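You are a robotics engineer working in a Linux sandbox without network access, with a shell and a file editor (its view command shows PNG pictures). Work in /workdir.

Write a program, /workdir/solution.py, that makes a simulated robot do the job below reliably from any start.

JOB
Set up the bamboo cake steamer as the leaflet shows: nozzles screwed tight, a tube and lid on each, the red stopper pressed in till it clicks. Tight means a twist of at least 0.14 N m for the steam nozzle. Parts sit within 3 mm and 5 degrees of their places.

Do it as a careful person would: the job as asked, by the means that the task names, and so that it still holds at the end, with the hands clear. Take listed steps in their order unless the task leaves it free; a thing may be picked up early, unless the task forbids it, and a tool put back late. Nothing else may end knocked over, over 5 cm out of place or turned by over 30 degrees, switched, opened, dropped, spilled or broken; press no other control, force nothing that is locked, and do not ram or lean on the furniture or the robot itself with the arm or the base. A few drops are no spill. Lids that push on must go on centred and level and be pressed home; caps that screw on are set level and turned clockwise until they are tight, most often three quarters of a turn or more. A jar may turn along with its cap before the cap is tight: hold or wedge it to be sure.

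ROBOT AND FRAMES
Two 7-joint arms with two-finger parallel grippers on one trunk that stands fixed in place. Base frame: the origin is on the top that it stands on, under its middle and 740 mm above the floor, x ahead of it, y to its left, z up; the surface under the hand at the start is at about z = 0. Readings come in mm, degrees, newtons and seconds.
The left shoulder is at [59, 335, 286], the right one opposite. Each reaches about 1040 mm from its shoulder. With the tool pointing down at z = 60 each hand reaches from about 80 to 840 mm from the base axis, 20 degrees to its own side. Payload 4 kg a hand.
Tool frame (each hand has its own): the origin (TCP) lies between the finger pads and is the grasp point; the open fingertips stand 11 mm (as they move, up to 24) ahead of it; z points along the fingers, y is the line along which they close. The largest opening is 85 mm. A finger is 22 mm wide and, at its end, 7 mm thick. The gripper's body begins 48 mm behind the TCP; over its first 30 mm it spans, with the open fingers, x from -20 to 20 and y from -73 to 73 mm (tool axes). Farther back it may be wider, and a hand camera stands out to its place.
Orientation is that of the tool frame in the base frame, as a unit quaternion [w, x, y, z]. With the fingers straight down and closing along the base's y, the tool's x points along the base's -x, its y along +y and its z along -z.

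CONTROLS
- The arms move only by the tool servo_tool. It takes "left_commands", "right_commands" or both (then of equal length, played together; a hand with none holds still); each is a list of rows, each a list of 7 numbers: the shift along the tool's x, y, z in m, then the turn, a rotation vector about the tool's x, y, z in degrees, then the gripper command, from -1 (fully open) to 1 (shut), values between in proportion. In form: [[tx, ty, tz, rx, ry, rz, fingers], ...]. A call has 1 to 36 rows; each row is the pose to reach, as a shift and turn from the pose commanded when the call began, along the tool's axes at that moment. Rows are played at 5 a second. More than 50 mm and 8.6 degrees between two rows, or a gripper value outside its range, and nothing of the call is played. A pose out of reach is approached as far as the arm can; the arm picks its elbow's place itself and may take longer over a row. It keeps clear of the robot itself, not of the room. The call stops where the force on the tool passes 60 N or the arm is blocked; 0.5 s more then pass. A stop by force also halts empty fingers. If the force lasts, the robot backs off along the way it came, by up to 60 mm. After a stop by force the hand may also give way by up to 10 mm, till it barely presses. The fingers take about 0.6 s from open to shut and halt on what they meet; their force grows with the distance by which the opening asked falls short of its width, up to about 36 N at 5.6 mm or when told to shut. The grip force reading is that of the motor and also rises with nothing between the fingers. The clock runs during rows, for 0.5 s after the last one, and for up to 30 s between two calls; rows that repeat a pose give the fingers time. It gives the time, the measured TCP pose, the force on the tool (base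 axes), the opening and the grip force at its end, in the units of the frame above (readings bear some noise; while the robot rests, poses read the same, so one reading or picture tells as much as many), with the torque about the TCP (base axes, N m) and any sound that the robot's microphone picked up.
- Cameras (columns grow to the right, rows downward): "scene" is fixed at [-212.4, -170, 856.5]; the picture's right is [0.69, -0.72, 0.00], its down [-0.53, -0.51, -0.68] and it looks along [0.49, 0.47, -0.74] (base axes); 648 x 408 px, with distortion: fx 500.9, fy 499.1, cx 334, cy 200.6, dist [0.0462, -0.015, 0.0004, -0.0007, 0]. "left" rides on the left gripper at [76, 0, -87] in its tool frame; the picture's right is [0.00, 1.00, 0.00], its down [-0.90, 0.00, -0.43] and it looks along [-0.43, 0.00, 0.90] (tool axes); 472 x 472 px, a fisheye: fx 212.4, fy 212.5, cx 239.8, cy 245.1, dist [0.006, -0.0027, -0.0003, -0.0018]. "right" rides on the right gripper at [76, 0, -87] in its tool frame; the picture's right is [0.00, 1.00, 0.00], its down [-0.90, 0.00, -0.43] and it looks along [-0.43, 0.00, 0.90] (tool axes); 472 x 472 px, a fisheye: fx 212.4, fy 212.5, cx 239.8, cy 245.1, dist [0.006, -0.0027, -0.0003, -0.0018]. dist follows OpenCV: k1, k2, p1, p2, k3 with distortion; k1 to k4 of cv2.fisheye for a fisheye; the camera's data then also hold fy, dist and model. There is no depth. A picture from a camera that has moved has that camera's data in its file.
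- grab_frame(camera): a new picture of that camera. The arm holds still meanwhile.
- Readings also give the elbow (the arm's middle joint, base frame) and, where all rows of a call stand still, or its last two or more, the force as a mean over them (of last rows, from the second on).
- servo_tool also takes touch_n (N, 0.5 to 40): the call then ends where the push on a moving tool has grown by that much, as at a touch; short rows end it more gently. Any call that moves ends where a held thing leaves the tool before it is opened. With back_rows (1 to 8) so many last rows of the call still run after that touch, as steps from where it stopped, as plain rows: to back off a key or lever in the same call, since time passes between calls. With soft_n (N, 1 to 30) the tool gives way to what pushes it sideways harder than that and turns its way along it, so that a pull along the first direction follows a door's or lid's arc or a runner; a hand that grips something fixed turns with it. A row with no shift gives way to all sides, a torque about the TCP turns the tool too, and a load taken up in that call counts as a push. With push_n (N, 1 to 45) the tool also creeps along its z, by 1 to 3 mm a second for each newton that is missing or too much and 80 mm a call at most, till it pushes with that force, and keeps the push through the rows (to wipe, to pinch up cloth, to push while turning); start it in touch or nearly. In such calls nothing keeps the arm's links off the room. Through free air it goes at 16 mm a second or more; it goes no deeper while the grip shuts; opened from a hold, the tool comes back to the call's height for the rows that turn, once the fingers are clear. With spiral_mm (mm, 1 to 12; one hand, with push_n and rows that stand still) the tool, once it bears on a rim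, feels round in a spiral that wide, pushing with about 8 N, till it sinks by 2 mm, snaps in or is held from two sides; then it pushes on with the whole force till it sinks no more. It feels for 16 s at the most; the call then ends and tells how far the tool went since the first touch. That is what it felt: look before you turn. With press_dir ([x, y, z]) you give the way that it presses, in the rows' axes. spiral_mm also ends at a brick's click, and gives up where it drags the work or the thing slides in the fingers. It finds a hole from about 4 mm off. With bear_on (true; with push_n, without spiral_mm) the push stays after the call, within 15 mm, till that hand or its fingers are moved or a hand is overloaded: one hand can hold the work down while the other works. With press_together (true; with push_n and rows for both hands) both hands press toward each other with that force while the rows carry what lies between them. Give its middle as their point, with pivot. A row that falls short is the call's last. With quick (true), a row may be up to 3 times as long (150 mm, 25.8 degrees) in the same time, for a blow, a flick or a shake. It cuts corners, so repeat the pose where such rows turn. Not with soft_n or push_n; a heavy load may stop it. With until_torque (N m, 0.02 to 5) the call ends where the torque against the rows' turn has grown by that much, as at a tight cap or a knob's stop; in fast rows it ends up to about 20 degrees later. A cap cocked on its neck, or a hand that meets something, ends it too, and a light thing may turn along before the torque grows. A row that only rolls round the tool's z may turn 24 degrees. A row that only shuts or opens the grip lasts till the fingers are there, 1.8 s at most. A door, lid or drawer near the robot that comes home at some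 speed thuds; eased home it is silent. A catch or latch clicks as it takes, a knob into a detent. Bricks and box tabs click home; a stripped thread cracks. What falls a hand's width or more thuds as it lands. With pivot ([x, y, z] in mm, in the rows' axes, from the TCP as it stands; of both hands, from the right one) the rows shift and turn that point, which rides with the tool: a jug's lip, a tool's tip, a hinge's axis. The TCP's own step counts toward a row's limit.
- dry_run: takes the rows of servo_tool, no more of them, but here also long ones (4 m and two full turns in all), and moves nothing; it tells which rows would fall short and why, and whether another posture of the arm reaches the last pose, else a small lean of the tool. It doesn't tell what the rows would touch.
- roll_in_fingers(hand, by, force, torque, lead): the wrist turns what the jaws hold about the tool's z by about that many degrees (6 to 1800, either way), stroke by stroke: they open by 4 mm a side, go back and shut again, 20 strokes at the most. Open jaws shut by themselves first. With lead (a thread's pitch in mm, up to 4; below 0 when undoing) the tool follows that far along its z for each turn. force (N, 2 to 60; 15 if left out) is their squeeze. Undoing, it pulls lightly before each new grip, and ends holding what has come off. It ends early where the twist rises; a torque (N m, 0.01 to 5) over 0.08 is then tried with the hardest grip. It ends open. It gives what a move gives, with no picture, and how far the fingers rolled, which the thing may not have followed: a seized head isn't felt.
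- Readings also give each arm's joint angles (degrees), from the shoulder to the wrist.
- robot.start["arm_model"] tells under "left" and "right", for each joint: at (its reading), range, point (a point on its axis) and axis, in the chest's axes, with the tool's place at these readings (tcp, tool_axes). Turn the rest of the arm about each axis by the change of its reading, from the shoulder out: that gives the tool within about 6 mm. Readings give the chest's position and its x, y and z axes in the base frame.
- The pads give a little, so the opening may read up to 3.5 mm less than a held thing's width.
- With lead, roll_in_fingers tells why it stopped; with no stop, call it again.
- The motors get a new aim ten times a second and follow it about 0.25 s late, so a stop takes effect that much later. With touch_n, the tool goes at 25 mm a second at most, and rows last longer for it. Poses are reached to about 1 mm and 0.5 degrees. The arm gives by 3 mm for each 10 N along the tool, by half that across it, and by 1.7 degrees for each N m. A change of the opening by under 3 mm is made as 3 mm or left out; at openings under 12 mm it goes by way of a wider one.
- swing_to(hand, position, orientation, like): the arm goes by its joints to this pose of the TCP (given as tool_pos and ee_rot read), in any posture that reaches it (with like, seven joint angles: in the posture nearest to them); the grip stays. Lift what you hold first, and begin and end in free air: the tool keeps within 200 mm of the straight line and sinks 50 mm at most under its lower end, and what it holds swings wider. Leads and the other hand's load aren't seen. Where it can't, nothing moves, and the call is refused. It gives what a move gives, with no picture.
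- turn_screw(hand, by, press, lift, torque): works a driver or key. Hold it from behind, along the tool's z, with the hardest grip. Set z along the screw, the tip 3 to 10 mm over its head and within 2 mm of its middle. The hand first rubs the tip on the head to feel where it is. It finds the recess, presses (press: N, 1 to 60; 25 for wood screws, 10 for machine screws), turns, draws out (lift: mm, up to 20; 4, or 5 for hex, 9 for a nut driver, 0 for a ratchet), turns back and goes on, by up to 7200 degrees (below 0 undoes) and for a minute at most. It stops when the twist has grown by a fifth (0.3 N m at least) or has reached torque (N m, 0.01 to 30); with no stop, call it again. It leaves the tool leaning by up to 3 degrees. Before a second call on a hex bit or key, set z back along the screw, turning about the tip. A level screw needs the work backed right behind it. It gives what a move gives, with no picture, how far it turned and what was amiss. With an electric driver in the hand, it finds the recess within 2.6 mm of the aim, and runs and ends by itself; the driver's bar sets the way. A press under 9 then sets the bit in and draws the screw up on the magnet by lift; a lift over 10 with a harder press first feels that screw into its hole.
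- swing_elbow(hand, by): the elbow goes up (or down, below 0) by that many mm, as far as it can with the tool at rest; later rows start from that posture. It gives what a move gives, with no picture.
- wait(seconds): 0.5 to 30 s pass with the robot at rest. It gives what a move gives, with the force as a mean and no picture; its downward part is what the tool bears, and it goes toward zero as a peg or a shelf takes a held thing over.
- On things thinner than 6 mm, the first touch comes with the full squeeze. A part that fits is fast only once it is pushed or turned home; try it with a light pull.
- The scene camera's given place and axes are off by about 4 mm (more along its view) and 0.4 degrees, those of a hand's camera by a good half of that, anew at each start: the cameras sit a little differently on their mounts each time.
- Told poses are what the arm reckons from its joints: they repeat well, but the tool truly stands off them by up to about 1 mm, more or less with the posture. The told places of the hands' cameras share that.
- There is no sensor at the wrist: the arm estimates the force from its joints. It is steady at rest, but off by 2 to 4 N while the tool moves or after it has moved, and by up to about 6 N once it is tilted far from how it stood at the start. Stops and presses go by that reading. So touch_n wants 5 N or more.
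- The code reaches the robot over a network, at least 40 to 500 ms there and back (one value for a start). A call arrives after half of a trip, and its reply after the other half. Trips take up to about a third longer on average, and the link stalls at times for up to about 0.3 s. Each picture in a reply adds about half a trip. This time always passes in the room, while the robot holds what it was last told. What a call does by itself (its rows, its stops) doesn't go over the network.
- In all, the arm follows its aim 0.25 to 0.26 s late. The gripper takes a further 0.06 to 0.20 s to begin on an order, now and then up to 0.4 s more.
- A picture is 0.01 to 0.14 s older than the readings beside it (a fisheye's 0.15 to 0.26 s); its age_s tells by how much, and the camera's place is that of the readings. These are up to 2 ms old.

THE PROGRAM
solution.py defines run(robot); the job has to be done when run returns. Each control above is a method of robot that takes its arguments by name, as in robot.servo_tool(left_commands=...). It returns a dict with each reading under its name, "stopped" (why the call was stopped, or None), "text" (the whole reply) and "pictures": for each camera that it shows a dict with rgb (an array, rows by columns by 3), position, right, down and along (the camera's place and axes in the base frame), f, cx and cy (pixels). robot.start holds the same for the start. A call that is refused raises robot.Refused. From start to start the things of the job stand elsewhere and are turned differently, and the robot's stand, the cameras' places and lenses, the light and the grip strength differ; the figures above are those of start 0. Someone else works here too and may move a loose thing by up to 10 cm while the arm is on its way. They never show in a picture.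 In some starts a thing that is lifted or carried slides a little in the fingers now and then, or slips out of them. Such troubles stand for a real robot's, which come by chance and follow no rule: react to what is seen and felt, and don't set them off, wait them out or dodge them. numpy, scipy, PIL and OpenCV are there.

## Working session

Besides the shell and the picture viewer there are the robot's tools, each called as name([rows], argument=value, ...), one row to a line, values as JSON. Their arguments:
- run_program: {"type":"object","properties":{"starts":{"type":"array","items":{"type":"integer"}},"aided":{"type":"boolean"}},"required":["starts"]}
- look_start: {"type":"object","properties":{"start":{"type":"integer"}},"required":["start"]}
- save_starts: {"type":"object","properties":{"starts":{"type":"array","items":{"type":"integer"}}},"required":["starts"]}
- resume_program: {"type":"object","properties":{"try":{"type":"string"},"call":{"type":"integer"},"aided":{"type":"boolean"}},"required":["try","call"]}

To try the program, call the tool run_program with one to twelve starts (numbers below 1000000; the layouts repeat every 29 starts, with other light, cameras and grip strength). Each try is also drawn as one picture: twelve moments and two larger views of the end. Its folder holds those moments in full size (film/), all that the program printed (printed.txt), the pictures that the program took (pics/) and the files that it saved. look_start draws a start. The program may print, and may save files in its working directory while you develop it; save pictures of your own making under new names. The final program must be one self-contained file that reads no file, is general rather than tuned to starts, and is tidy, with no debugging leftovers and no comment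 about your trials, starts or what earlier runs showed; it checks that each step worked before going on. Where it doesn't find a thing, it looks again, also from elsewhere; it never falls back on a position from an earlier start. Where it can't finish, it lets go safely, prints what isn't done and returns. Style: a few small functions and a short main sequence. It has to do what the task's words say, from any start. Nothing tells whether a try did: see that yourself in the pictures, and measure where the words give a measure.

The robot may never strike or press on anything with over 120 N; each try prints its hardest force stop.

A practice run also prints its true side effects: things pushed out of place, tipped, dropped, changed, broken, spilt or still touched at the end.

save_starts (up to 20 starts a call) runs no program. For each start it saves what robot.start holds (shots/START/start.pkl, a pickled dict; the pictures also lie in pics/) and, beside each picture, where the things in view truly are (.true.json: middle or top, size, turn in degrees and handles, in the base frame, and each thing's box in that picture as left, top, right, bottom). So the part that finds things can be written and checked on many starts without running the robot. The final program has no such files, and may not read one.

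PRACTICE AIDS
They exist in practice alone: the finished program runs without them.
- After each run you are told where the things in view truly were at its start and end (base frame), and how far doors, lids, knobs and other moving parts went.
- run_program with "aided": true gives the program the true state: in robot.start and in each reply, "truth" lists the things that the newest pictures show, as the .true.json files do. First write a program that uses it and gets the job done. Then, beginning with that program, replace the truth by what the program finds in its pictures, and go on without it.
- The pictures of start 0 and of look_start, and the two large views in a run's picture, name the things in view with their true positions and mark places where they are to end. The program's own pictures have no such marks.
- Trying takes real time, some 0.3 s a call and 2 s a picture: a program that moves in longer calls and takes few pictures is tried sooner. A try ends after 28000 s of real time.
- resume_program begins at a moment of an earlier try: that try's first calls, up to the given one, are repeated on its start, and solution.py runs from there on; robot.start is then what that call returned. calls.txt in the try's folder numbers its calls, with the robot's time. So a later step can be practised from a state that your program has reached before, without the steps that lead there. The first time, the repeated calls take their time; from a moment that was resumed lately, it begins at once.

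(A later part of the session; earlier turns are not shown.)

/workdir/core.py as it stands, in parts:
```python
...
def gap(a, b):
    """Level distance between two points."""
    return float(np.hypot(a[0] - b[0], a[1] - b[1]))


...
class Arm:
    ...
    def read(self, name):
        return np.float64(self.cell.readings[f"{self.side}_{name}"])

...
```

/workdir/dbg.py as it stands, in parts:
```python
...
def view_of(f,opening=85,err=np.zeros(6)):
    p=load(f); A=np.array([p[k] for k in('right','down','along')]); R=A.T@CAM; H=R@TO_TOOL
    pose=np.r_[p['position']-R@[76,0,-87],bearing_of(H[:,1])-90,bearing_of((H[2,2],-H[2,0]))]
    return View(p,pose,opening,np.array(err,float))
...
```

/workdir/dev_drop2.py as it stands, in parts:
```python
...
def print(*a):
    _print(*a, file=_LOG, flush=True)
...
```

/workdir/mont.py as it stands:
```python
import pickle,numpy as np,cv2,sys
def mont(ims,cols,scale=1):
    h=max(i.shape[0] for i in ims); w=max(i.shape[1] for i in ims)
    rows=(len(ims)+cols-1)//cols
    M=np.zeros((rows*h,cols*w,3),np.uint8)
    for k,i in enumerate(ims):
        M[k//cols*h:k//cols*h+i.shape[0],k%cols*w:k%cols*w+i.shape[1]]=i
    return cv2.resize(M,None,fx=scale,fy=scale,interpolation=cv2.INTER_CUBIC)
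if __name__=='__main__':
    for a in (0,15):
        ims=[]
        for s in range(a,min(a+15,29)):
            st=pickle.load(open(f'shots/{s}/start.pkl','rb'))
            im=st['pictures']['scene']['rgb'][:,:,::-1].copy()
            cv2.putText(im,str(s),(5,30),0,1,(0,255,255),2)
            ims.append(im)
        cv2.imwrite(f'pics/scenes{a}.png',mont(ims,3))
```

View /tmp/m.png

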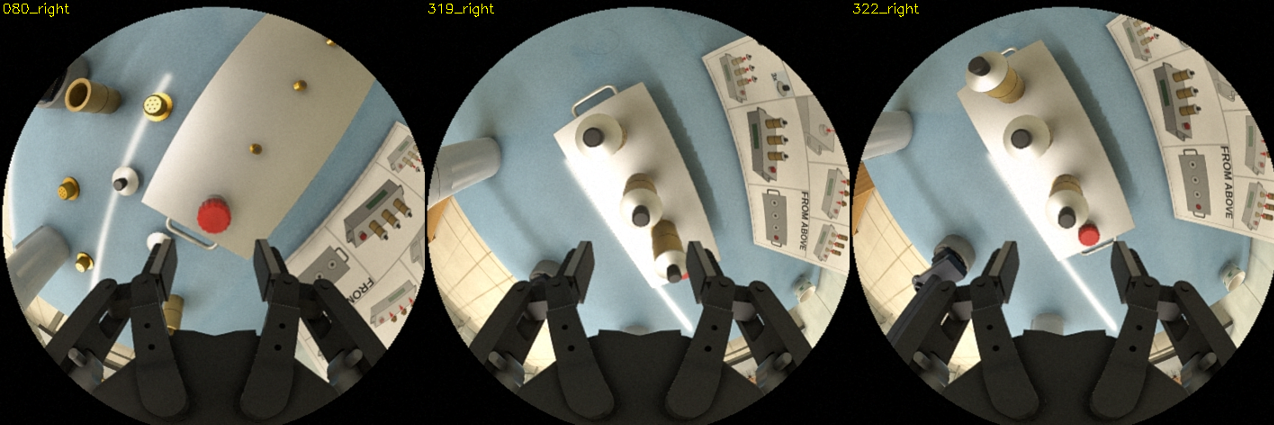

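run_program(starts=[424,425,426,427,428,429,430,431,432,433,434,435])

```text
start 424: the program ran to its end; ended at 714 s after 264 calls; force stops 0; side effects: none; picture: runs/032_start424/film.png
truly, at the start (base frame, mm): steam chest middle [386.0, 14.0, 48.0], turned 86.0 degrees; bamboo tube middle [237.0, 307.0, 40.0], turned -146.0 degrees; tube lid middle [358.0, -231.0, 17.0], turned 116.0 degrees; bamboo tube middle [459.0, 306.0, 40.0], turned 97.0 degrees; tube lid middle [328.0, -351.0, 17.0], turned 61.0 degrees; bamboo tube middle [254.0, -250.0, 40.0], turned 67.0 degrees; tube lid middle [134.0, 158.0, 17.0], turned -38.0 degrees; steam nozzle middle [364.0, 479.0, 14.0], turned 10.0 degrees; steam nozzle middle [207.0, -77.0, 14.0], turned 112.0 degrees; steam nozzle middle [229.0, 87.0, 14.0], turned 144.0 degrees; filler stopper middle [140.0, -129.0, 15.0], turned -156.0 degrees; leaflet middle [605.0, -102.0, 133.0], turned -85.0 degrees; kopitiam cup middle [697.0, -532.0, 33.0], turned -60.0 degrees
truly, at the end (base frame, mm): steam chest middle [386.0, 15.0, 48.0], turned 86.0 degrees; bamboo tube middle [385.0, -15.0, 126.0], turned 79.0 degrees; tube lid middle [385.0, -16.0, 175.0], turned 138.0 degrees; bamboo tube middle [390.0, 67.0, 126.0], turned 69.0 degrees; tube lid middle [380.0, -97.0, 175.0], turned 121.0 degrees; bamboo tube middle [380.0, -97.0, 126.0], turned 94.0 degrees; tube lid middle [391.0, 67.0, 175.0], turned -124.0 degrees; steam nozzle middle [389.0, 66.0, 95.0], turned 38.0 degrees; steam nozzle middle [379.0, -97.0, 95.0], turned 136.0 degrees; steam nozzle middle [384.0, -15.0, 95.0], turned 139.0 degrees; filler stopper middle [394.0, 140.0, 98.0], turned -77.0 degrees; kopitiam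 cup middle [697.0, -532.0, 33.0], turned -60.0 degrees; coarse rice flour box middle [730.0, 500.0, 80.0], turned -82.0 degrees
fit stopper 0 - the stopper is not in the fingers

start 425: the program ran to its end; ended at 705 s after 257 calls; force stops 0; side effects: none; picture: runs/032_start425/film.png
truly, at the start (base frame, mm): steam chest middle [407.0, 161.0, 48.0], turned -88.0 degrees; bamboo tube middle [293.0, 591.0, 40.0], turned 69.0 degrees; tube lid middle [349.0, -83.0, 17.0], turned 177.0 degrees; bamboo tube middle [261.0, 307.0, 40.0], turned -156.0 degrees; tube lid middle [440.0, -127.0, 17.0], turned 90.0 degrees; bamboo tube middle [348.0, -259.0, 40.0], turned -42.0 degrees; tube lid middle [201.0, 64.0, 17.0], turned 88.0 degrees; steam nozzle middle [231.0, 468.0, 14.0], turned -87.0 degrees; steam nozzle middle [119.0, -66.0, 14.0], turned 85.0 degrees; steam nozzle middle [275.0, 230.0, 14.0], turned -133.0 degrees; filler stopper middle [189.0, 208.0, 15.0], turned -25.0 degrees; leaflet middle [644.0, 199.0, 133.0], turned -81.0 degrees
truly, at the end (base frame, mm): steam chest middle [407.0, 161.0, 48.0], turned -88.0 degrees; bamboo tube middle [403.0, 272.0, 126.0], turned -3.0 degrees; tube lid middle [405.0, 190.0, 175.0], turned -137.0 degrees; bamboo tube middle [405.0, 191.0, 126.0], turned 149.0 degrees; tube lid middle [407.0, 109.0, 175.0], turned 109.0 degrees; bamboo tube middle [408.0, 108.0, 126.0], turned 2.0 degrees; tube lid middle [403.0, 271.0, 175.0], turned 169.0 degrees; steam nozzle middle [403.0, 273.0, 95.0], turned 156.0 degrees; filler stopper middle [411.0, 35.0, 98.0], turned -72.0 degrees; grated palm sugar jar middle [710.0, 520.0, 55.0], turned -96.0 degrees; coarse rice flour box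 middle [730.0, 650.0, 80.0], turned -82.0 degrees
fit nozzle 3 - the nozzle is not in the fingers

start 426: the program ran to its end; ended at 691 s after 259 calls; force stops 0; side effects: none; picture: runs/032_start426/film.png
truly, at the start (base frame, mm): steam chest middle [457.0, 109.0, 48.0], turned 98.0 degrees; bamboo tube middle [182.0, 418.0, 40.0], turned 45.0 degrees; tube lid middle [309.0, -182.0, 17.0], turned -9.0 degrees; bamboo tube middle [520.0, 381.0, 40.0], turned 29.0 degrees; tube lid middle [153.0, -275.0, 17.0], turned -54.0 degrees; bamboo tube middle [381.0, -207.0, 40.0], turned -136.0 degrees; tube lid middle [299.0, 106.0, 17.0], turned 71.0 degrees; steam nozzle middle [85.0, 88.0, 14.0], turned -79.0 degrees; steam nozzle middle [235.0, -9.0, 14.0], turned 84.0 degrees; steam nozzle middle [160.0, 82.0, 14.0], turned 88.0 degrees; filler stopper middle [304.0, 217.0, 15.0], turned 106.0 degrees; leaflet middle [695.0, 76.0, 133.0], turned -90.0 degrees; grated palm sugar jar middle [710.0, 420.0, 55.0], turned -96.0 degrees; coarse rice flour box middle [730.0, 550.0, 80.0], turned -82.0 degrees
truly, at the end (base frame, mm): steam chest middle [456.0, 109.0, 48.0], turned 97.0 degrees; bamboo tube middle [449.0, 161.0, 126.0], turned -29.0 degrees; tube lid middle [461.0, 79.0, 175.0], turned -9.0 degrees; bamboo tube middle [461.0, 80.0, 126.0], turned -11.0 degrees; tube lid middle [472.0, -2.0, 175.0], turned -26.0 degrees; bamboo tube middle [471.0, -2.0, 126.0], turned -121.0 degrees; tube lid middle [449.0, 160.0, 175.0], turned 80.0 degrees; steam nozzle middle [450.0, 161.0, 95.0], turned -82.0 degrees; steam nozzle middle [471.0, -2.0, 95.0], turned 57.0 degrees; filler stopper middle [440.0, 234.0, 98.0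], turned 76.0 degrees; coarse rice flour box middle [730.0, 550.0, 80.0], turned -82.0 degrees; kopitiam cup middle [697.0, -482.0, 33.0], turned -60.0 degrees; grated palm sugar jar middle [710.0, 420.0, 55.0], turned -96.0 degrees
fit tube 1 - it needs a new grip

start 427: the program ran to its end; ended at 919 s after 325 calls; force stops 0; side effects: none; picture: runs/032_start427/film.png
truly, at the start (base frame, mm): steam chest middle [369.0, -53.0, 48.0], turned -90.0 degrees; bamboo tube middle [355.0, 310.0, 40.0], turned -137.0 degrees; tube lid middle [359.0, -366.0, 17.0], turned 152.0 degrees; bamboo tube middle [298.0, 244.0, 40.0], turned -178.0 degrees; tube lid middle [246.0, -307.0, 17.0], turned -73.0 degrees; bamboo tube middle [204.0, -191.0, 40.0], turned -86.0 degrees; tube lid middle [174.0, -102.0, 17.0], turned -153.0 degrees; steam nozzle middle [200.0, 79.0, 14.0], turned 49.0 degrees; steam nozzle middle [105.0, 21.0, 14.0], turned -122.0 degrees; steam nozzle middle [108.0, 191.0, 14.0], turned -129.0 degrees; filler stopper middle [418.0, -294.0, 15.0], turned 12.0 degrees; leaflet middle [589.0, 12.0, 133.0], turned -82.0 degrees; kopitiam cup middle [697.0, -582.0, 33.0], turned -60.0 degrees
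truly, at the end (base frame, mm): steam chest middle [369.0, -53.0, 48.0], turned -90.0 degrees; bamboo tube middle [368.0, 60.0, 126.0], turned 169.0 degrees; tube lid middle [370.0, -105.0, 175.0], turned -141.0 degrees; bamboo tube middle [369.0, -23.0, 126.0], turned 118.0 degrees; tube lid middle [369.0, -22.0, 175.0], turned -38.0 degrees; bamboo tube middle [370.0, -105.0, 126.0], turned -41.0 degrees; tube lid middle [369.0, 60.0, 175.0], turned -133.0 degrees; steam nozzle middle [369.0, -23.0, 95.0], turned 64.0 degrees; steam nozzle middle [369.0, -105.0, 95.0], turned 169.0 degrees; filler stopper middle [369.0, -179.0, 98.0], turned 23.0 degrees; kopitiam cup middle [697.0, -582.0, 33.0], turned -60.0 degrees; coarse rice flour box middle [730.0, 450.0, 80.0], turned -82.0 degrees
fit nozzle 3 - the nozzle is not in the fingers
fit nozzle 3 - it needs a new grip
fit nozzle 3 - the nozzle is not in the fingers
fit nozzle 3 - it needs a new grip
fit nozzle 3 - it needs a new grip

start 428: the program ran to its end; ended at 793 s after 272 calls; force stops 0; side effects: none; picture: runs/032_start428/film.png
truly, at the start (base frame, mm): steam chest middle [420.0, 40.0, 48.0], turned -114.0 degrees; bamboo tube middle [358.0, 292.0, 40.0], turned 87.0 degrees; tube lid middle [271.0, -312.0, 17.0], turned 54.0 degrees; bamboo tube middle [125.0, 410.0, 40.0], turned 152.0 degrees; tube lid middle [229.0, -229.0, 17.0], turned -86.0 degrees; bamboo tube middle [424.0, -327.0, 40.0], turned -6.0 degrees; tube lid middle [200.0, 76.0, 17.0], turned 150.0 degrees; steam nozzle middle [484.0, 293.0, 14.0], turned 172.0 degrees; steam nozzle middle [186.0, -130.0, 14.0], turned 69.0 degrees; steam nozzle middle [216.0, 153.0, 14.0], turned 97.0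 degrees; filler stopper middle [187.0, 294.0, 15.0], turned -67.0 degrees; leaflet middle [694.0, 50.0, 133.0], turned -90.0 degrees; kopitiam cup middle [697.0, -482.0, 33.0], turned -60.0 degrees
truly, at the end (base frame, mm): steam chest middle [420.0, 40.0, 48.0], turned -114.0 degrees; bamboo tube middle [431.0, 68.0, 126.0], turned 17.0 degrees; tube lid middle [397.0, -8.0, 175.0], turned 97.0 degrees; bamboo tube middle [465.0, 142.0, 126.0], turned -4.0 degrees; tube lid middle [431.0, 68.0, 175.0], turned -48.0 degrees; bamboo tube middle [398.0, -7.0, 126.0], turned 38.0 degrees; tube lid middle [465.0, 141.0, 175.0], turned -159.0 degrees; steam nozzle middle [465.0, 143.0, 95.0], turned 174.0 degrees; steam nozzle middle [398.0, -7.0, 95.0], turned 82.0 degrees; steam nozzle middle [432.0, 68.0, 95.0], turned 103.0 degrees; filler stopper middle [368.0, -75.0, 98.0], turned -37.0 degrees; coarse rice flour box middle [730.0, 550.0, 80.0], turned -82.0 degrees; kopitiam cup middle [697.0, -482.0, 33.0], turned -60.0 degrees; grated palm sugar jar middle [710.0, 420.0, 55.0], turned -96.0 degrees
fit tube 3 - it needs a new grip

start 429: the program ran to its end; ended at 697 s after 255 calls; force stops 0; side effects: none; picture: runs/032_start429/film.png
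truly, at the start (base frame, mm): steam chest middle [388.0, -271.0, 48.0], turned -81.0 degrees; bamboo tube middle [370.0, 26.0, 40.0], turned 128.0 degrees; tube lid middle [398.0, -553.0, 17.0], turned -33.0 degrees; bamboo tube middle [196.0, -79.0, 40.0], turned -45.0 degrees; tube lid middle [161.0, -282.0, 17.0], turned 72.0 degrees; bamboo tube middle [406.0, -640.0, 40.0], turned -5.0 degrees; tube lid middle [265.0, 10.0, 17.0], turned -55.0 degrees; steam nozzle middle [76.0, -141.0, 14.0], turned -132.0 degrees; steam nozzle middle [297.0, -544.0, 14.0], turned 22.0 degrees; steam nozzle middle [140.0, -3.0, 14.0], turned -68.0 degrees; filler stopper middle [251.0, -406.0, 15.0], turned -167.0 degrees; leaflet middle [647.0, -312.0, 133.0], turned -82.0 degrees; grated palm sugar jar middle [710.0, 120.0, 55.0], turned -96.0 degrees; kopitiam cup middle [697.0, -782.0, 33.0], turned -60.0 degrees
truly, at the end (base frame, mm): steam chest middle [388.0, -271.0, 48.0], turned -81.0 degrees; bamboo tube middle [370.0, -160.0, 126.0], turned 109.0 degrees; tube lid middle [397.0, -322.0, 175.0], turned 27.0 degrees; bamboo tube middle [383.0, -241.0, 126.0], turned 172.0 degrees; tube lid middle [384.0, -241.0, 175.0], turned 84.0 degrees; bamboo tube middle [397.0, -323.0, 126.0], turned 65.0 degrees; tube lid middle [370.0, -159.0, 175.0], turned -70.0 degrees; steam nozzle middle [383.0, -241.0, 95.0], turned -92.0 degrees; steam nozzle middle [397.0, -322.0, 95.0], turned 27.0 degrees; steam nozzle middle [370.0, -160.0, 95.0], turned -89.0 degrees; filler stopper middle [409.0, -395.0, 98.0], turned 178.0 degrees; leaflet middle [647.0, -312.0, 133.0], turned -82.0 degrees

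start 430: the program ran to its end; ended at 722 s after 259 calls; force stops 0; side effects: none; picture: runs/032_start430/film.png
truly, at the start (base frame, mm): steam chest middle [445.0, 145.0, 48.0], turned -98.0 degrees; bamboo tube middle [362.0, 432.0, 40.0], turned -11.0 degrees; tube lid middle [180.0, -117.0, 17.0], turned 41.0 degrees; bamboo tube middle [191.0, 404.0, 40.0], turned 38.0 degrees; tube lid middle [290.0, -112.0, 17.0], turned -14.0 degrees; bamboo tube middle [420.0, -196.0, 40.0], turned -164.0 degrees; tube lid middle [486.0, 390.0, 17.0], turned 85.0 degrees; steam nozzle middle [233.0, 62.0, 14.0], turned -132.0 degrees; steam nozzle middle [279.0, -25.0, 14.0], turned -83.0 degrees; steam nozzle middle [357.0, 510.0, 14.0], turned -11.0 degrees; filler stopper middle [257.0, 201.0, 15.0], turned -87.0 degrees; leaflet middle [692.0, 45.0, 133.0], turned -90.0 degrees; grated palm sugar jar middle [710.0, 470.0, 55.0], turned -96.0 degrees
truly, at the end (base frame, mm): steam chest middle [445.0, 145.0, 48.0], turned -98.0 degrees; bamboo tube middle [460.0, 255.0, 126.0], turned -92.0 degrees; tube lid middle [438.0, 93.0, 175.0], turned 98.0 degrees; bamboo tube middle [449.0, 175.0, 126.0], turned 4.0 degrees; tube lid middle [448.0, 174.0, 175.0], turned 25.0 degrees; bamboo tube middle [438.0, 93.0, 126.0], turned -122.0 degrees; tube lid middle [460.0, 255.0, 175.0], turned 9.0 degrees; steam nozzle middle [449.0, 174.0, 95.0], turned -93.0 degrees; steam nozzle middle [438.0, 93.0, 95.0], turned -40.0 degrees; steam nozzle middle [460.0, 256.0, 95.0], turned -45.0 degrees; filler stopper middle [428.0, 20.0, 98.0], turned -117.0 degrees; grated palm sugar jar middle [710.0, 470.0, 55.0], turned -96.0 degrees; coarse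 rice flour box middle [730.0, 600.0, 80.0], turned -82.0 degrees; kopitiam cup middle [697.0, -432.0, 33.0], turned -60.0 degrees
fit tube 2 - it needs a new grip

start 431: the program ran to its end; ended at 736 s after 283 calls; force stops 0; side effects: none; picture: runs/032_start431/film.png
truly, at the start (base frame, mm): steam chest middle [293.0, 536.0, 48.0], turned -117.0 degrees; bamboo tube middle [286.0, 35.0, 40.0], turned -177.0 degrees; tube lid middle [538.0, 471.0, 17.0], turned -132.0 degrees; bamboo tube middle [108.0, 78.0, 40.0], turned -47.0 degrees; tube lid middle [404.0, 352.0, 17.0], turned -64.0 degrees; bamboo tube middle [589.0, 422.0, 40.0], turned 95.0 degrees; tube lid middle [87.0, 190.0, 17.0], turned -166.0 degrees; steam nozzle middle [334.0, 141.0, 14.0], turned -159.0 degrees; steam nozzle middle [423.0, 195.0, 14.0], turned -66.0 degrees; steam nozzle middle [213.0, 197.0, 14.0], turned -4.0 degrees; filler stopper middle [459.0, 442.0, 15.0], turned -36.0 degrees
truly, at the end (base frame, mm): steam chest middle [293.0, 536.0, 48.0], turned -117.0 degrees; bamboo tube middle [306.0, 562.0, 126.0], turned 67.0 degrees; tube lid middle [342.0, 636.0, 175.0], turned -91.0 degrees; bamboo tube middle [270.0, 489.0, 126.0], turned 92.0 degrees; tube lid middle [307.0, 562.0, 175.0], turned -60.0 degrees; bamboo tube middle [343.0, 636.0, 126.0], turned 112.0 degrees; tube lid middle [270.0, 488.0, 175.0], turned -105.0 degrees; steam nozzle middle [270.0, 489.0, 95.0], turned 159.0 degrees; steam nozzle middle [307.0, 563.0, 95.0], turned 4.0 degrees; steam nozzle middle [343.0, 636.0, 95.0], turned 160.0 degrees; filler stopper middle [237.0, 423.0, 98.0], turned -59.0 degrees; leaflet middle [-6.0, 603.0, 133.0],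 turned 44.0 degrees
fit tube 1 - the tube is not in the fingers
fit tube 1 - it needs a new grip
fit lid 1 - it needs a new grip

start 432: the program ran to its end; ended at 801 s after 255 calls; force stops 0; side effects: none; picture: runs/032_start432/film.png
truly, at the start (base frame, mm): steam chest middle [402.0, 158.0, 48.0], turned -96.0 degrees; bamboo tube middle [177.0, 309.0, 40.0], turned -87.0 degrees; tube lid middle [136.0, 112.0, 17.0], turned -151.0 degrees; bamboo tube middle [463.0, 565.0, 40.0], turned 54.0 degrees; tube lid middle [200.0, 40.0, 17.0], turned -2.0 degrees; bamboo tube middle [200.0, -44.0, 40.0], turned 179.0 degrees; tube lid middle [273.0, 569.0, 17.0], turned -149.0 degrees; steam nozzle middle [133.0, 193.0, 14.0], turned -171.0 degrees; steam nozzle middle [395.0, -109.0, 14.0], turned 102.0 degrees; steam nozzle middle [432.0, 412.0, 14.0], turned -51.0 degrees; filler stopper middle [258.0, 238.0, 15.0], turned -82.0 degrees; leaflet middle [655.0, 73.0, 133.0], turned -81.0 degrees
truly, at the end (base frame, mm): steam chest middle [402.0, 158.0, 48.0], turned -96.0 degrees; bamboo tube middle [405.0, 188.0, 126.0], turned -130.0 degrees; tube lid middle [404.0, 187.0, 175.0], turned -122.0 degrees; bamboo tube middle [413.0, 270.0, 126.0], turned -32.0 degrees; tube lid middle [395.0, 107.0, 175.0], turned 53.0 degrees; bamboo tube middle [396.0, 107.0, 126.0], turned -148.0 degrees; tube lid middle [413.0, 269.0, 175.0], turned 134.0 degrees; filler stopper middle [389.0, 33.0, 98.0], turned -125.0 degrees; grated palm sugar jar middle [710.0, 520.0, 55.0], turned -96.0 degrees; coarse rice flour box middle [730.0, 650.0, 80.0], turned -82.0 degrees

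start 433: the program ran to its end; ended at 706 s after 254 calls; force stops 0; side effects: none; picture: runs/032_start433/film.png
truly, at the start (base frame, mm): steam chest middle [388.0, 12.0, 48.0], turned -90.0 degrees; bamboo tube middle [236.0, 334.0, 40.0], turned -95.0 degrees; tube lid middle [240.0, -203.0, 17.0], turned -43.0 degrees; bamboo tube middle [439.0, 274.0, 40.0], turned 139.0 degrees; tube lid middle [298.0, -394.0, 17.0], turned -175.0 degrees; bamboo tube middle [406.0, -352.0, 40.0], turned -141.0 degrees; tube lid middle [102.0, -14.0, 17.0], turned 55.0 degrees; steam nozzle middle [248.0, 270.0, 14.0], turned 95.0 degrees; steam nozzle middle [160.0, -150.0, 14.0], turned -123.0 degrees; steam nozzle middle [345.0, 254.0, 14.0], turned 16.0 degrees; filler stopper middle [194.0, 29.0, 15.0], turned -32.0 degrees; leaflet middle [641.0, 75.0, 133.0], turned -79.0 degrees; kopitiam cup middle [697.0, -532.0, 33.0], turned -60.0 degrees
truly, at the end (base frame, mm): steam chest middle [388.0, 12.0, 48.0], turned -90.0 degrees; bamboo tube middle [387.0, 124.0, 126.0], turned 92.0 degrees; tube lid middle [387.0, 42.0, 175.0], turned -73.0 degrees; bamboo tube middle [387.0, 42.0, 126.0], turned 104.0 degrees; tube lid middle [388.0, -41.0, 175.0], turned -76.0 degrees; bamboo tube middle [388.0, -41.0, 126.0], turned -80.0 degrees; tube lid middle [388.0, 124.0, 175.0], turned 58.0 degrees; steam nozzle middle [387.0, 124.0, 95.0], turned 32.0 degrees; steam nozzle middle [388.0, -40.0, 95.0], turned -83.0 degrees; steam nozzle middle [388.0, 42.0, 95.0], turned -6.0 degrees; filler stopper middle [388.0, -114.0, 98.0], turned -92.0 degrees; kopitiam cup middle [697.0, -532.0, 33.0], turned -60.0 degrees; coarse rice flour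 box middle [730.0, 500.0, 80.0], turned -82.0 degrees

start 434: the program ran to its end; ended at 931 s after 366 calls; force stops 0; side effects: none; picture: runs/032_start434/film.png
truly, at the start (base frame, mm): steam chest middle [425.0, -91.0, 48.0], turned -94.0 degrees; bamboo tube middle [411.0, 196.0, 40.0], turned -122.0 degrees; tube lid middle [201.0, -236.0, 17.0], turned -165.0 degrees; bamboo tube middle [140.0, 162.0, 40.0], turned -67.0 degrees; tube lid middle [262.0, 175.0, 17.0], turned -9.0 degrees; bamboo tube middle [165.0, -42.0, 40.0], turned -37.0 degrees; tube lid middle [225.0, 282.0, 17.0], turned -178.0 degrees; steam nozzle middle [445.0, 358.0, 14.0], turned -41.0 degrees; steam nozzle middle [470.0, -343.0, 14.0], turned 160.0 degrees; steam nozzle middle [282.0, 89.0, 14.0], turned 57.0 degrees; filler stopper middle [250.0, -160.0, 15.0], turned 73.0 degrees; kopitiam cup middle [697.0, -582.0, 33.0], turned -60.0 degrees; leaflet middle [655.0, -107.0, 133.0], turned -92.0 degrees
truly, at the end (base frame, mm): steam chest middle [425.0, -91.0, 48.0], turned -94.0 degrees; bamboo tube middle [432.0, 21.0, 126.0], turned 102.0 degrees; tube lid middle [422.0, -143.0, 175.0], turned -123.0 degrees; bamboo tube middle [427.0, -60.0, 126.0], turned -87.0 degrees; tube lid middle [428.0, -60.0, 175.0], turned -27.0 degrees; bamboo tube middle [422.0, -143.0, 126.0], turned 4.0 degrees; tube lid middle [433.0, 21.0, 175.0], turned 106.0 degrees; steam nozzle middle [432.0, 21.0, 95.0], turned -90.0 degrees; steam nozzle middle [421.0, -143.0, 95.0], turned 18.0 degrees; filler stopper middle [416.0, -217.0, 98.0], turned 37.0 degrees; kopitiam cup middle [697.0, -582.0, 33.0], turned -60.0 degrees; coarse rice flour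 box middle [730.0, 450.0, 80.0], turned -82.0 degrees
fit stopper 0 - it needs a new grip
fit tube 2 - the tube is not in the fingers
fit tube 2 - it needs a new grip
fit tube 2 - it needs a new grip
fit tube 3 - the tube is not in the fingers
fit tube 3 - the tube is not in the fingers
fit tube 3 - it needs a new grip
fit tube 3 - it needs a new grip

start 435: the program ran to its end; ended at 733 s after 290 calls; force stops 0; side effects: none; picture: runs/032_start435/film.png
truly, at the start (base frame, mm): steam chest middle [375.0, 278.0, 48.0], turned -96.0 degrees; bamboo tube middle [310.0, 564.0, 40.0], turned -14.0 degrees; tube lid middle [58.0, 142.0, 17.0], turned 155.0 degrees; bamboo tube middle [490.0, 523.0, 40.0], turned -115.0 degrees; tube lid middle [129.0, 208.0, 17.0], turned 79.0 degrees; bamboo tube middle [250.0, -38.0, 40.0], turned 17.0 degrees; tube lid middle [212.0, 146.0, 17.0], turned 20.0 degrees; steam nozzle middle [215.0, 427.0, 14.0], turned -8.0 degrees; steam nozzle middle [339.0, -49.0, 14.0], turned -117.0 degrees; steam nozzle middle [197.0, 526.0, 14.0], turned -176.0 degrees; filler stopper middle [202.0, 228.0, 15.0], turned -145.0 degrees; leaflet middle [642.0, 204.0, 133.0], turned -105.0 degrees; grated palm sugar jar middle [710.0, 620.0, 55.0], turned -96.0 degrees; coarse rice flour box middle [730.0, 750.0, 80.0], turned -82.0 degrees
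truly, at the end (base frame, mm): steam chest middle [375.0, 278.0, 48.0], turned -96.0 degrees; bamboo tube middle [388.0, 390.0, 126.0], turned -54.0 degrees; tube lid middle [371.0, 227.0, 175.0], turned 103.0 degrees; bamboo tube middle [378.0, 308.0, 126.0], turned -146.0 degrees; tube lid middle [388.0, 390.0, 175.0], turned 65.0 degrees; bamboo tube middle [370.0, 226.0, 126.0], turned 81.0 degrees; tube lid middle [379.0, 308.0, 175.0], turned 47.0 degrees; steam nozzle middle [378.0, 308.0, 95.0], turned -69.0 degrees; steam nozzle middle [369.0, 226.0, 95.0], turned 166.0 degrees; steam nozzle middle [387.0, 389.0, 95.0], turned 69.0 degrees; filler stopper middle [361.0, 153.0, 98.0], turned -101.0 degrees; grated palm sugar jar middle [710.0, 620.0, 55.0], turned -96.0 degrees
fit stopper 0 - the stopper is not in the fingers
fit nozzle 2 - it needs a new grip
fit lid 3 - it needs a new grip
```

```bash
cd /workdir
echo "twist reports in logged runs:"; cat runs/01[59]_*/log.txt runs/02[05]_*/log.txt 2>/dev/null | grep -o "rose to[^.]*\.[0-9]*" | sort | uniq -c | sort -k4 | head -30
python - <<'EOF'
import glob,cv2,numpy as np
from mont import mont
ims=[]
for s in range(424,436):
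    f=sorted(glob.glob(f'runs/032_start{s}/pics/*_[lr]*.png'),key=lambda f:int(f.split('/')[-1].split('_')[0]))[-1]
    im=cv2.imread(f)[20:360,50:430].copy(); cv2.putText(im,str(s),(2,18),0,.7,(0,255,255),2); ims.append(im)
cv2.imwrite('/tmp/m.png',mont(ims,4,0.9))
EOF
for d in runs/03[012]_start*; do n=$(grep -c "not in the fingers" $d/printed.txt); [ $n -gt 0 ] && echo $d $n; done
```

```text
twist reports in logged runs:
      2 rose to the torque asked for {'fingers rolled': 322.0
      1 rose to the torque asked for {'fingers rolled': 327.0
      3 rose to the torque asked for {'fingers rolled': 333.0
      1 rose to the torque asked for {'fingers rolled': 334.0
      3 rose to the torque asked for {'fingers rolled': 335.0
      1 rose to the torque asked for {'fingers rolled': 336.0
      7 rose to the torque asked for {'fingers rolled': 339.0
      1 rose to the torque asked for {'fingers rolled': 340.0
      1 rose to the torque asked for {'fingers rolled': 342.0
      3 rose to the torque asked for {'fingers rolled': 343.0
      1 rose to the torque asked for {'fingers rolled': 344.0
      6 rose to the torque asked for {'fingers rolled': 345.0
      2 rose to the torque asked for {'fingers rolled': 346.0
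      1 rose to the torque asked for {'fingers rolled': 347.0
      9 rose to the torque asked for {'fingers rolled': 348.0
     11 rose to the torque asked for {'fingers rolled': 349.0
      9 rose to the torque asked for {'fingers rolled': 350.0
      3 rose to the torque asked for {'fingers rolled': 351.0
      2 rose to the torque asked for {'fingers rolled': 352.0
      6 rose to the torque asked for {'fingers rolled': 353.0
      6 rose to the torque asked for {'fingers rolled': 354.0
      1 rose to the torque asked for {'fingers rolled': 355.0
      2 rose to the torque asked for {'fingers rolled': 356.0
      8 rose to the torque asked for {'fingers rolled': 358.0
      7 rose to the torque asked for {'fingers rolled': 359.0
      5 rose to the torque asked for {'fingers rolled': 360.0
      3 rose to the torque asked for {'fingers rolled': 361.0
      3 rose to the torque asked for {'fingers rolled': 363.0
      5 rose to the torque asked for {'fingers rolled': 364.0
      1 rose to the torque asked for {'fingers rolled': 365.0
runs/030_start400 1
runs/030_start404 1
runs/030_start407 1
runs/030_start409 2
runs/030_start411 1
runs/031_start412 1
runs/031_start420 1
runs/031_start423 2
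runs/032_start424 1
runs/032_start425 1
runs/032_start427 2
runs/032_start431 1
runs/032_start434 3
runs/032_start435 1
```

View /tmp/m.png

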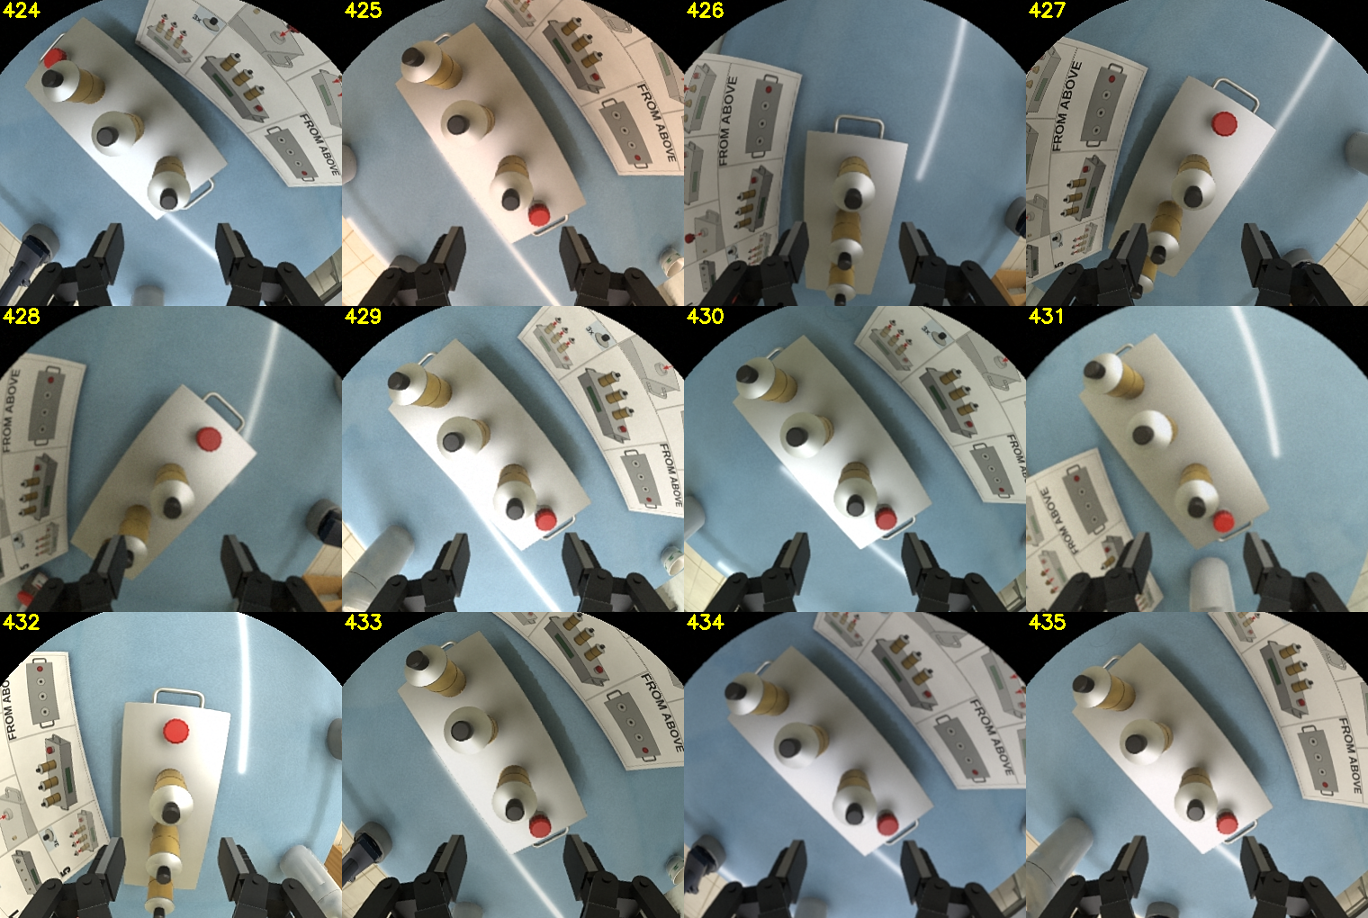

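```bash
cd /workdir && cmp solution.py runs/032_start435/solution.py && echo "same as last run"; grep -c "_print\|DROP\|truth\|open(" solution.py; awk 'length>120' solution.py | wc -l; python -m pyflakes solution.py 2>&1 | head; grep -n "#" solution.py | grep -iv "^[0-9]*:# ----" | wc -l; grep -in "trial\|run 0\|start [0-9]\|debug\|todo" solution.py
```

```text
same as last run
0
0
python3.13: No module named pyflakes
13
333:    def misses(trial):
334:        return ((view.project(model(trial).place(points)) - found) * normals).sum(axis=1)
339:        values = least_squares(lambda trial: np.r_[misses(trial), trial / spread], values, loss="cauchy",
```

```bash
cd /workdir && cat > t51.py <<'EOF'
import glob,json,numpy as np
from dbg import *
np.set_printoptions(precision=0,suppress=True)
for d in sorted(glob.glob('runs/03[012]_start*')):
    n=open(d+'/printed.txt').read().count('not in the fingers')
    if not n: continue
    F=sorted(glob.glob(d+'/pics/*_[lr]*.png'),key=lambda f:int(f.split('/')[-1].split('_')[0]))[2:]
    P=[view_of(f,60).pose for f in F]
    out=[]
    for i in range(1,len(P)):
        if 257<P[i][2]<263 or (263<P[i][2] and not (297<P[i][2]<313) and P[i-1][2]<200 and i<len(P)-12):
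            out.append((F[i].split('/')[-1][:-4],round(P[i][2]),round(P[i-1][2]),round(gap(P[i],P[i-1]))))
    print(d[-3:],n,out)
EOF
timeout 550 python t51.py
```

```text
400 1 [('205_right', 260, 133, 15), ('254_right', 259, 231, 43), ('272_left', 262, 232, 43), ('290_left', 260, 255, 1), ('296_right', 261, 260, 84), ('299_right', 261, 261, 82)]
404 1 [('241_right', 260, 114, 55), ('258_right', 260, 231, 44), ('274_right', 260, 232, 45), ('290_right', 260, 231, 45), ('293_right', 261, 260, 2), ('296_right', 260, 261, 81), ('299_right', 260, 260, 83)]
407 1 [('103_left', 260, 115, 46), ('238_left', 261, 135, 101), ('276_left', 260, 230, 44), ('292_left', 261, 231, 45), ('307_left', 259, 230, 45), ('310_left', 261, 259, 1), ('313_left', 260, 261, 82), ('317_left', 261, 260, 82)]
409 2 [('152_left', 260, 117, 33), ('193_right', 260, 133, 84), ('213_left', 260, 113, 35), ('228_left', 260, 112, 6), ('300_left', 260, 232, 45), ('316_left', 260, 231, 45), ('331_left', 260, 230, 44), ('334_left', 261, 260, 1), ('338_left', 261, 261, 82), ('341_left', 261, 261, 82)]
411 1 [('090_right', 260, 116, 1)]
412 1 [('120_right', 260, 115, 60), ('242_right', 259, 204, 92), ('277_right', 260, 116, 94), ('294_left', 259, 230, 45), ('310_left', 259, 232, 47), ('327_left', 260, 233, 47), ('330_left', 261, 260, 1), ('333_left', 261, 261, 82), ('336_left', 261, 261, 82)]
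420 1 [('149_left', 260, 117, 1), ('221_left', 261, 203, 110), ('268_left', 261, 234, 46), ('283_left', 260, 231, 45), ('299_left', 262, 234, 45), ('302_left', 260, 262, 1), ('305_left', 261, 260, 82), ('308_left', 261, 261, 82)]
423 2 [('068_left', 260, 115, 5), ('080_left', 260, 116, 55), ('096_left', 260, 117, 617), ('117_right', 261, 113, 186), ('292_left', 260, 231, 45), ('307_left', 260, 232, 46), ('323_left', 261, 231, 45), ('326_left', 260, 261, 0), ('329_left', 261, 260, 83), ('332_left', 261, 261, 82)]
424 1 [('061_right', 260, 118, 1), ('250_right', 260, 230, 45), ('270_left', 259, 230, 48), ('290_right', 262, 233, 46), ('293_right', 261, 262, 3), ('296_right', 261, 261, 83), ('299_right', 261, 261, 82)]
425 1 [('158_left', 260, 117, 4), ('251_left', 259, 231, 45), ('266_left', 260, 230, 47), ('283_left', 260, 231, 45), ('286_left', 260, 260, 1), ('289_left', 261, 260, 82), ('292_left', 261, 261, 82)]
427 2 [('155_right', 259, 118, 2), ('173_left', 261, 118, 113), ('184_left', 260, 117, 63), ('205_right', 260, 127, 632), ('222_right', 260, 116, 622), ('321_right', 260, 229, 44), ('341_left', 260, 232, 44), ('357_left', 260, 232, 44), ('360_left', 260, 260, 1), ('363_left', 261, 260, 83), ('366_left', 260, 261, 82)]
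431 1 [('163_left', 260, 133, 197), ('185_right', 261, 109, 77), ('256_left', 260, 118, 215), ('272_left', 261, 232, 46), ('289_left', 259, 230, 45), ('305_left', 259, 231, 45), ('309_left', 260, 259, 1), ('313_left', 261, 260, 82), ('316_left', 261, 261, 83)]
434 3 [('074_right', 260, 150, 90), ('218_right', 259, 131, 97), ('236_right', 260, 112, 63), ('252_right', 259, 111, 7), ('283_left', 259, 133, 39), ('293_left', 261, 133, 78), ('311_right', 258, 112, 116), ('326_right', 260, 111, 11), ('360_left', 260, 232, 46), ('376_left', 261, 232, 45), ('395_right', 259, 229, 44), ('398_right', 259, 259, 1), ('401_right', 260, 259, 82), ('405_right', 260, 260, 82)]
435 1 [('065_right', 260, 117, 4), ('141_left', 261, 118, 25), ('268_right', 261, 232, 48), ('286_left', 262, 233, 45), ('300_left', 260, 119, 77), ('316_left', 262, 234, 44), ('319_left', 261, 262, 3), ('322_left', 261, 261, 81), ('325_left', 261, 261, 82)]
```

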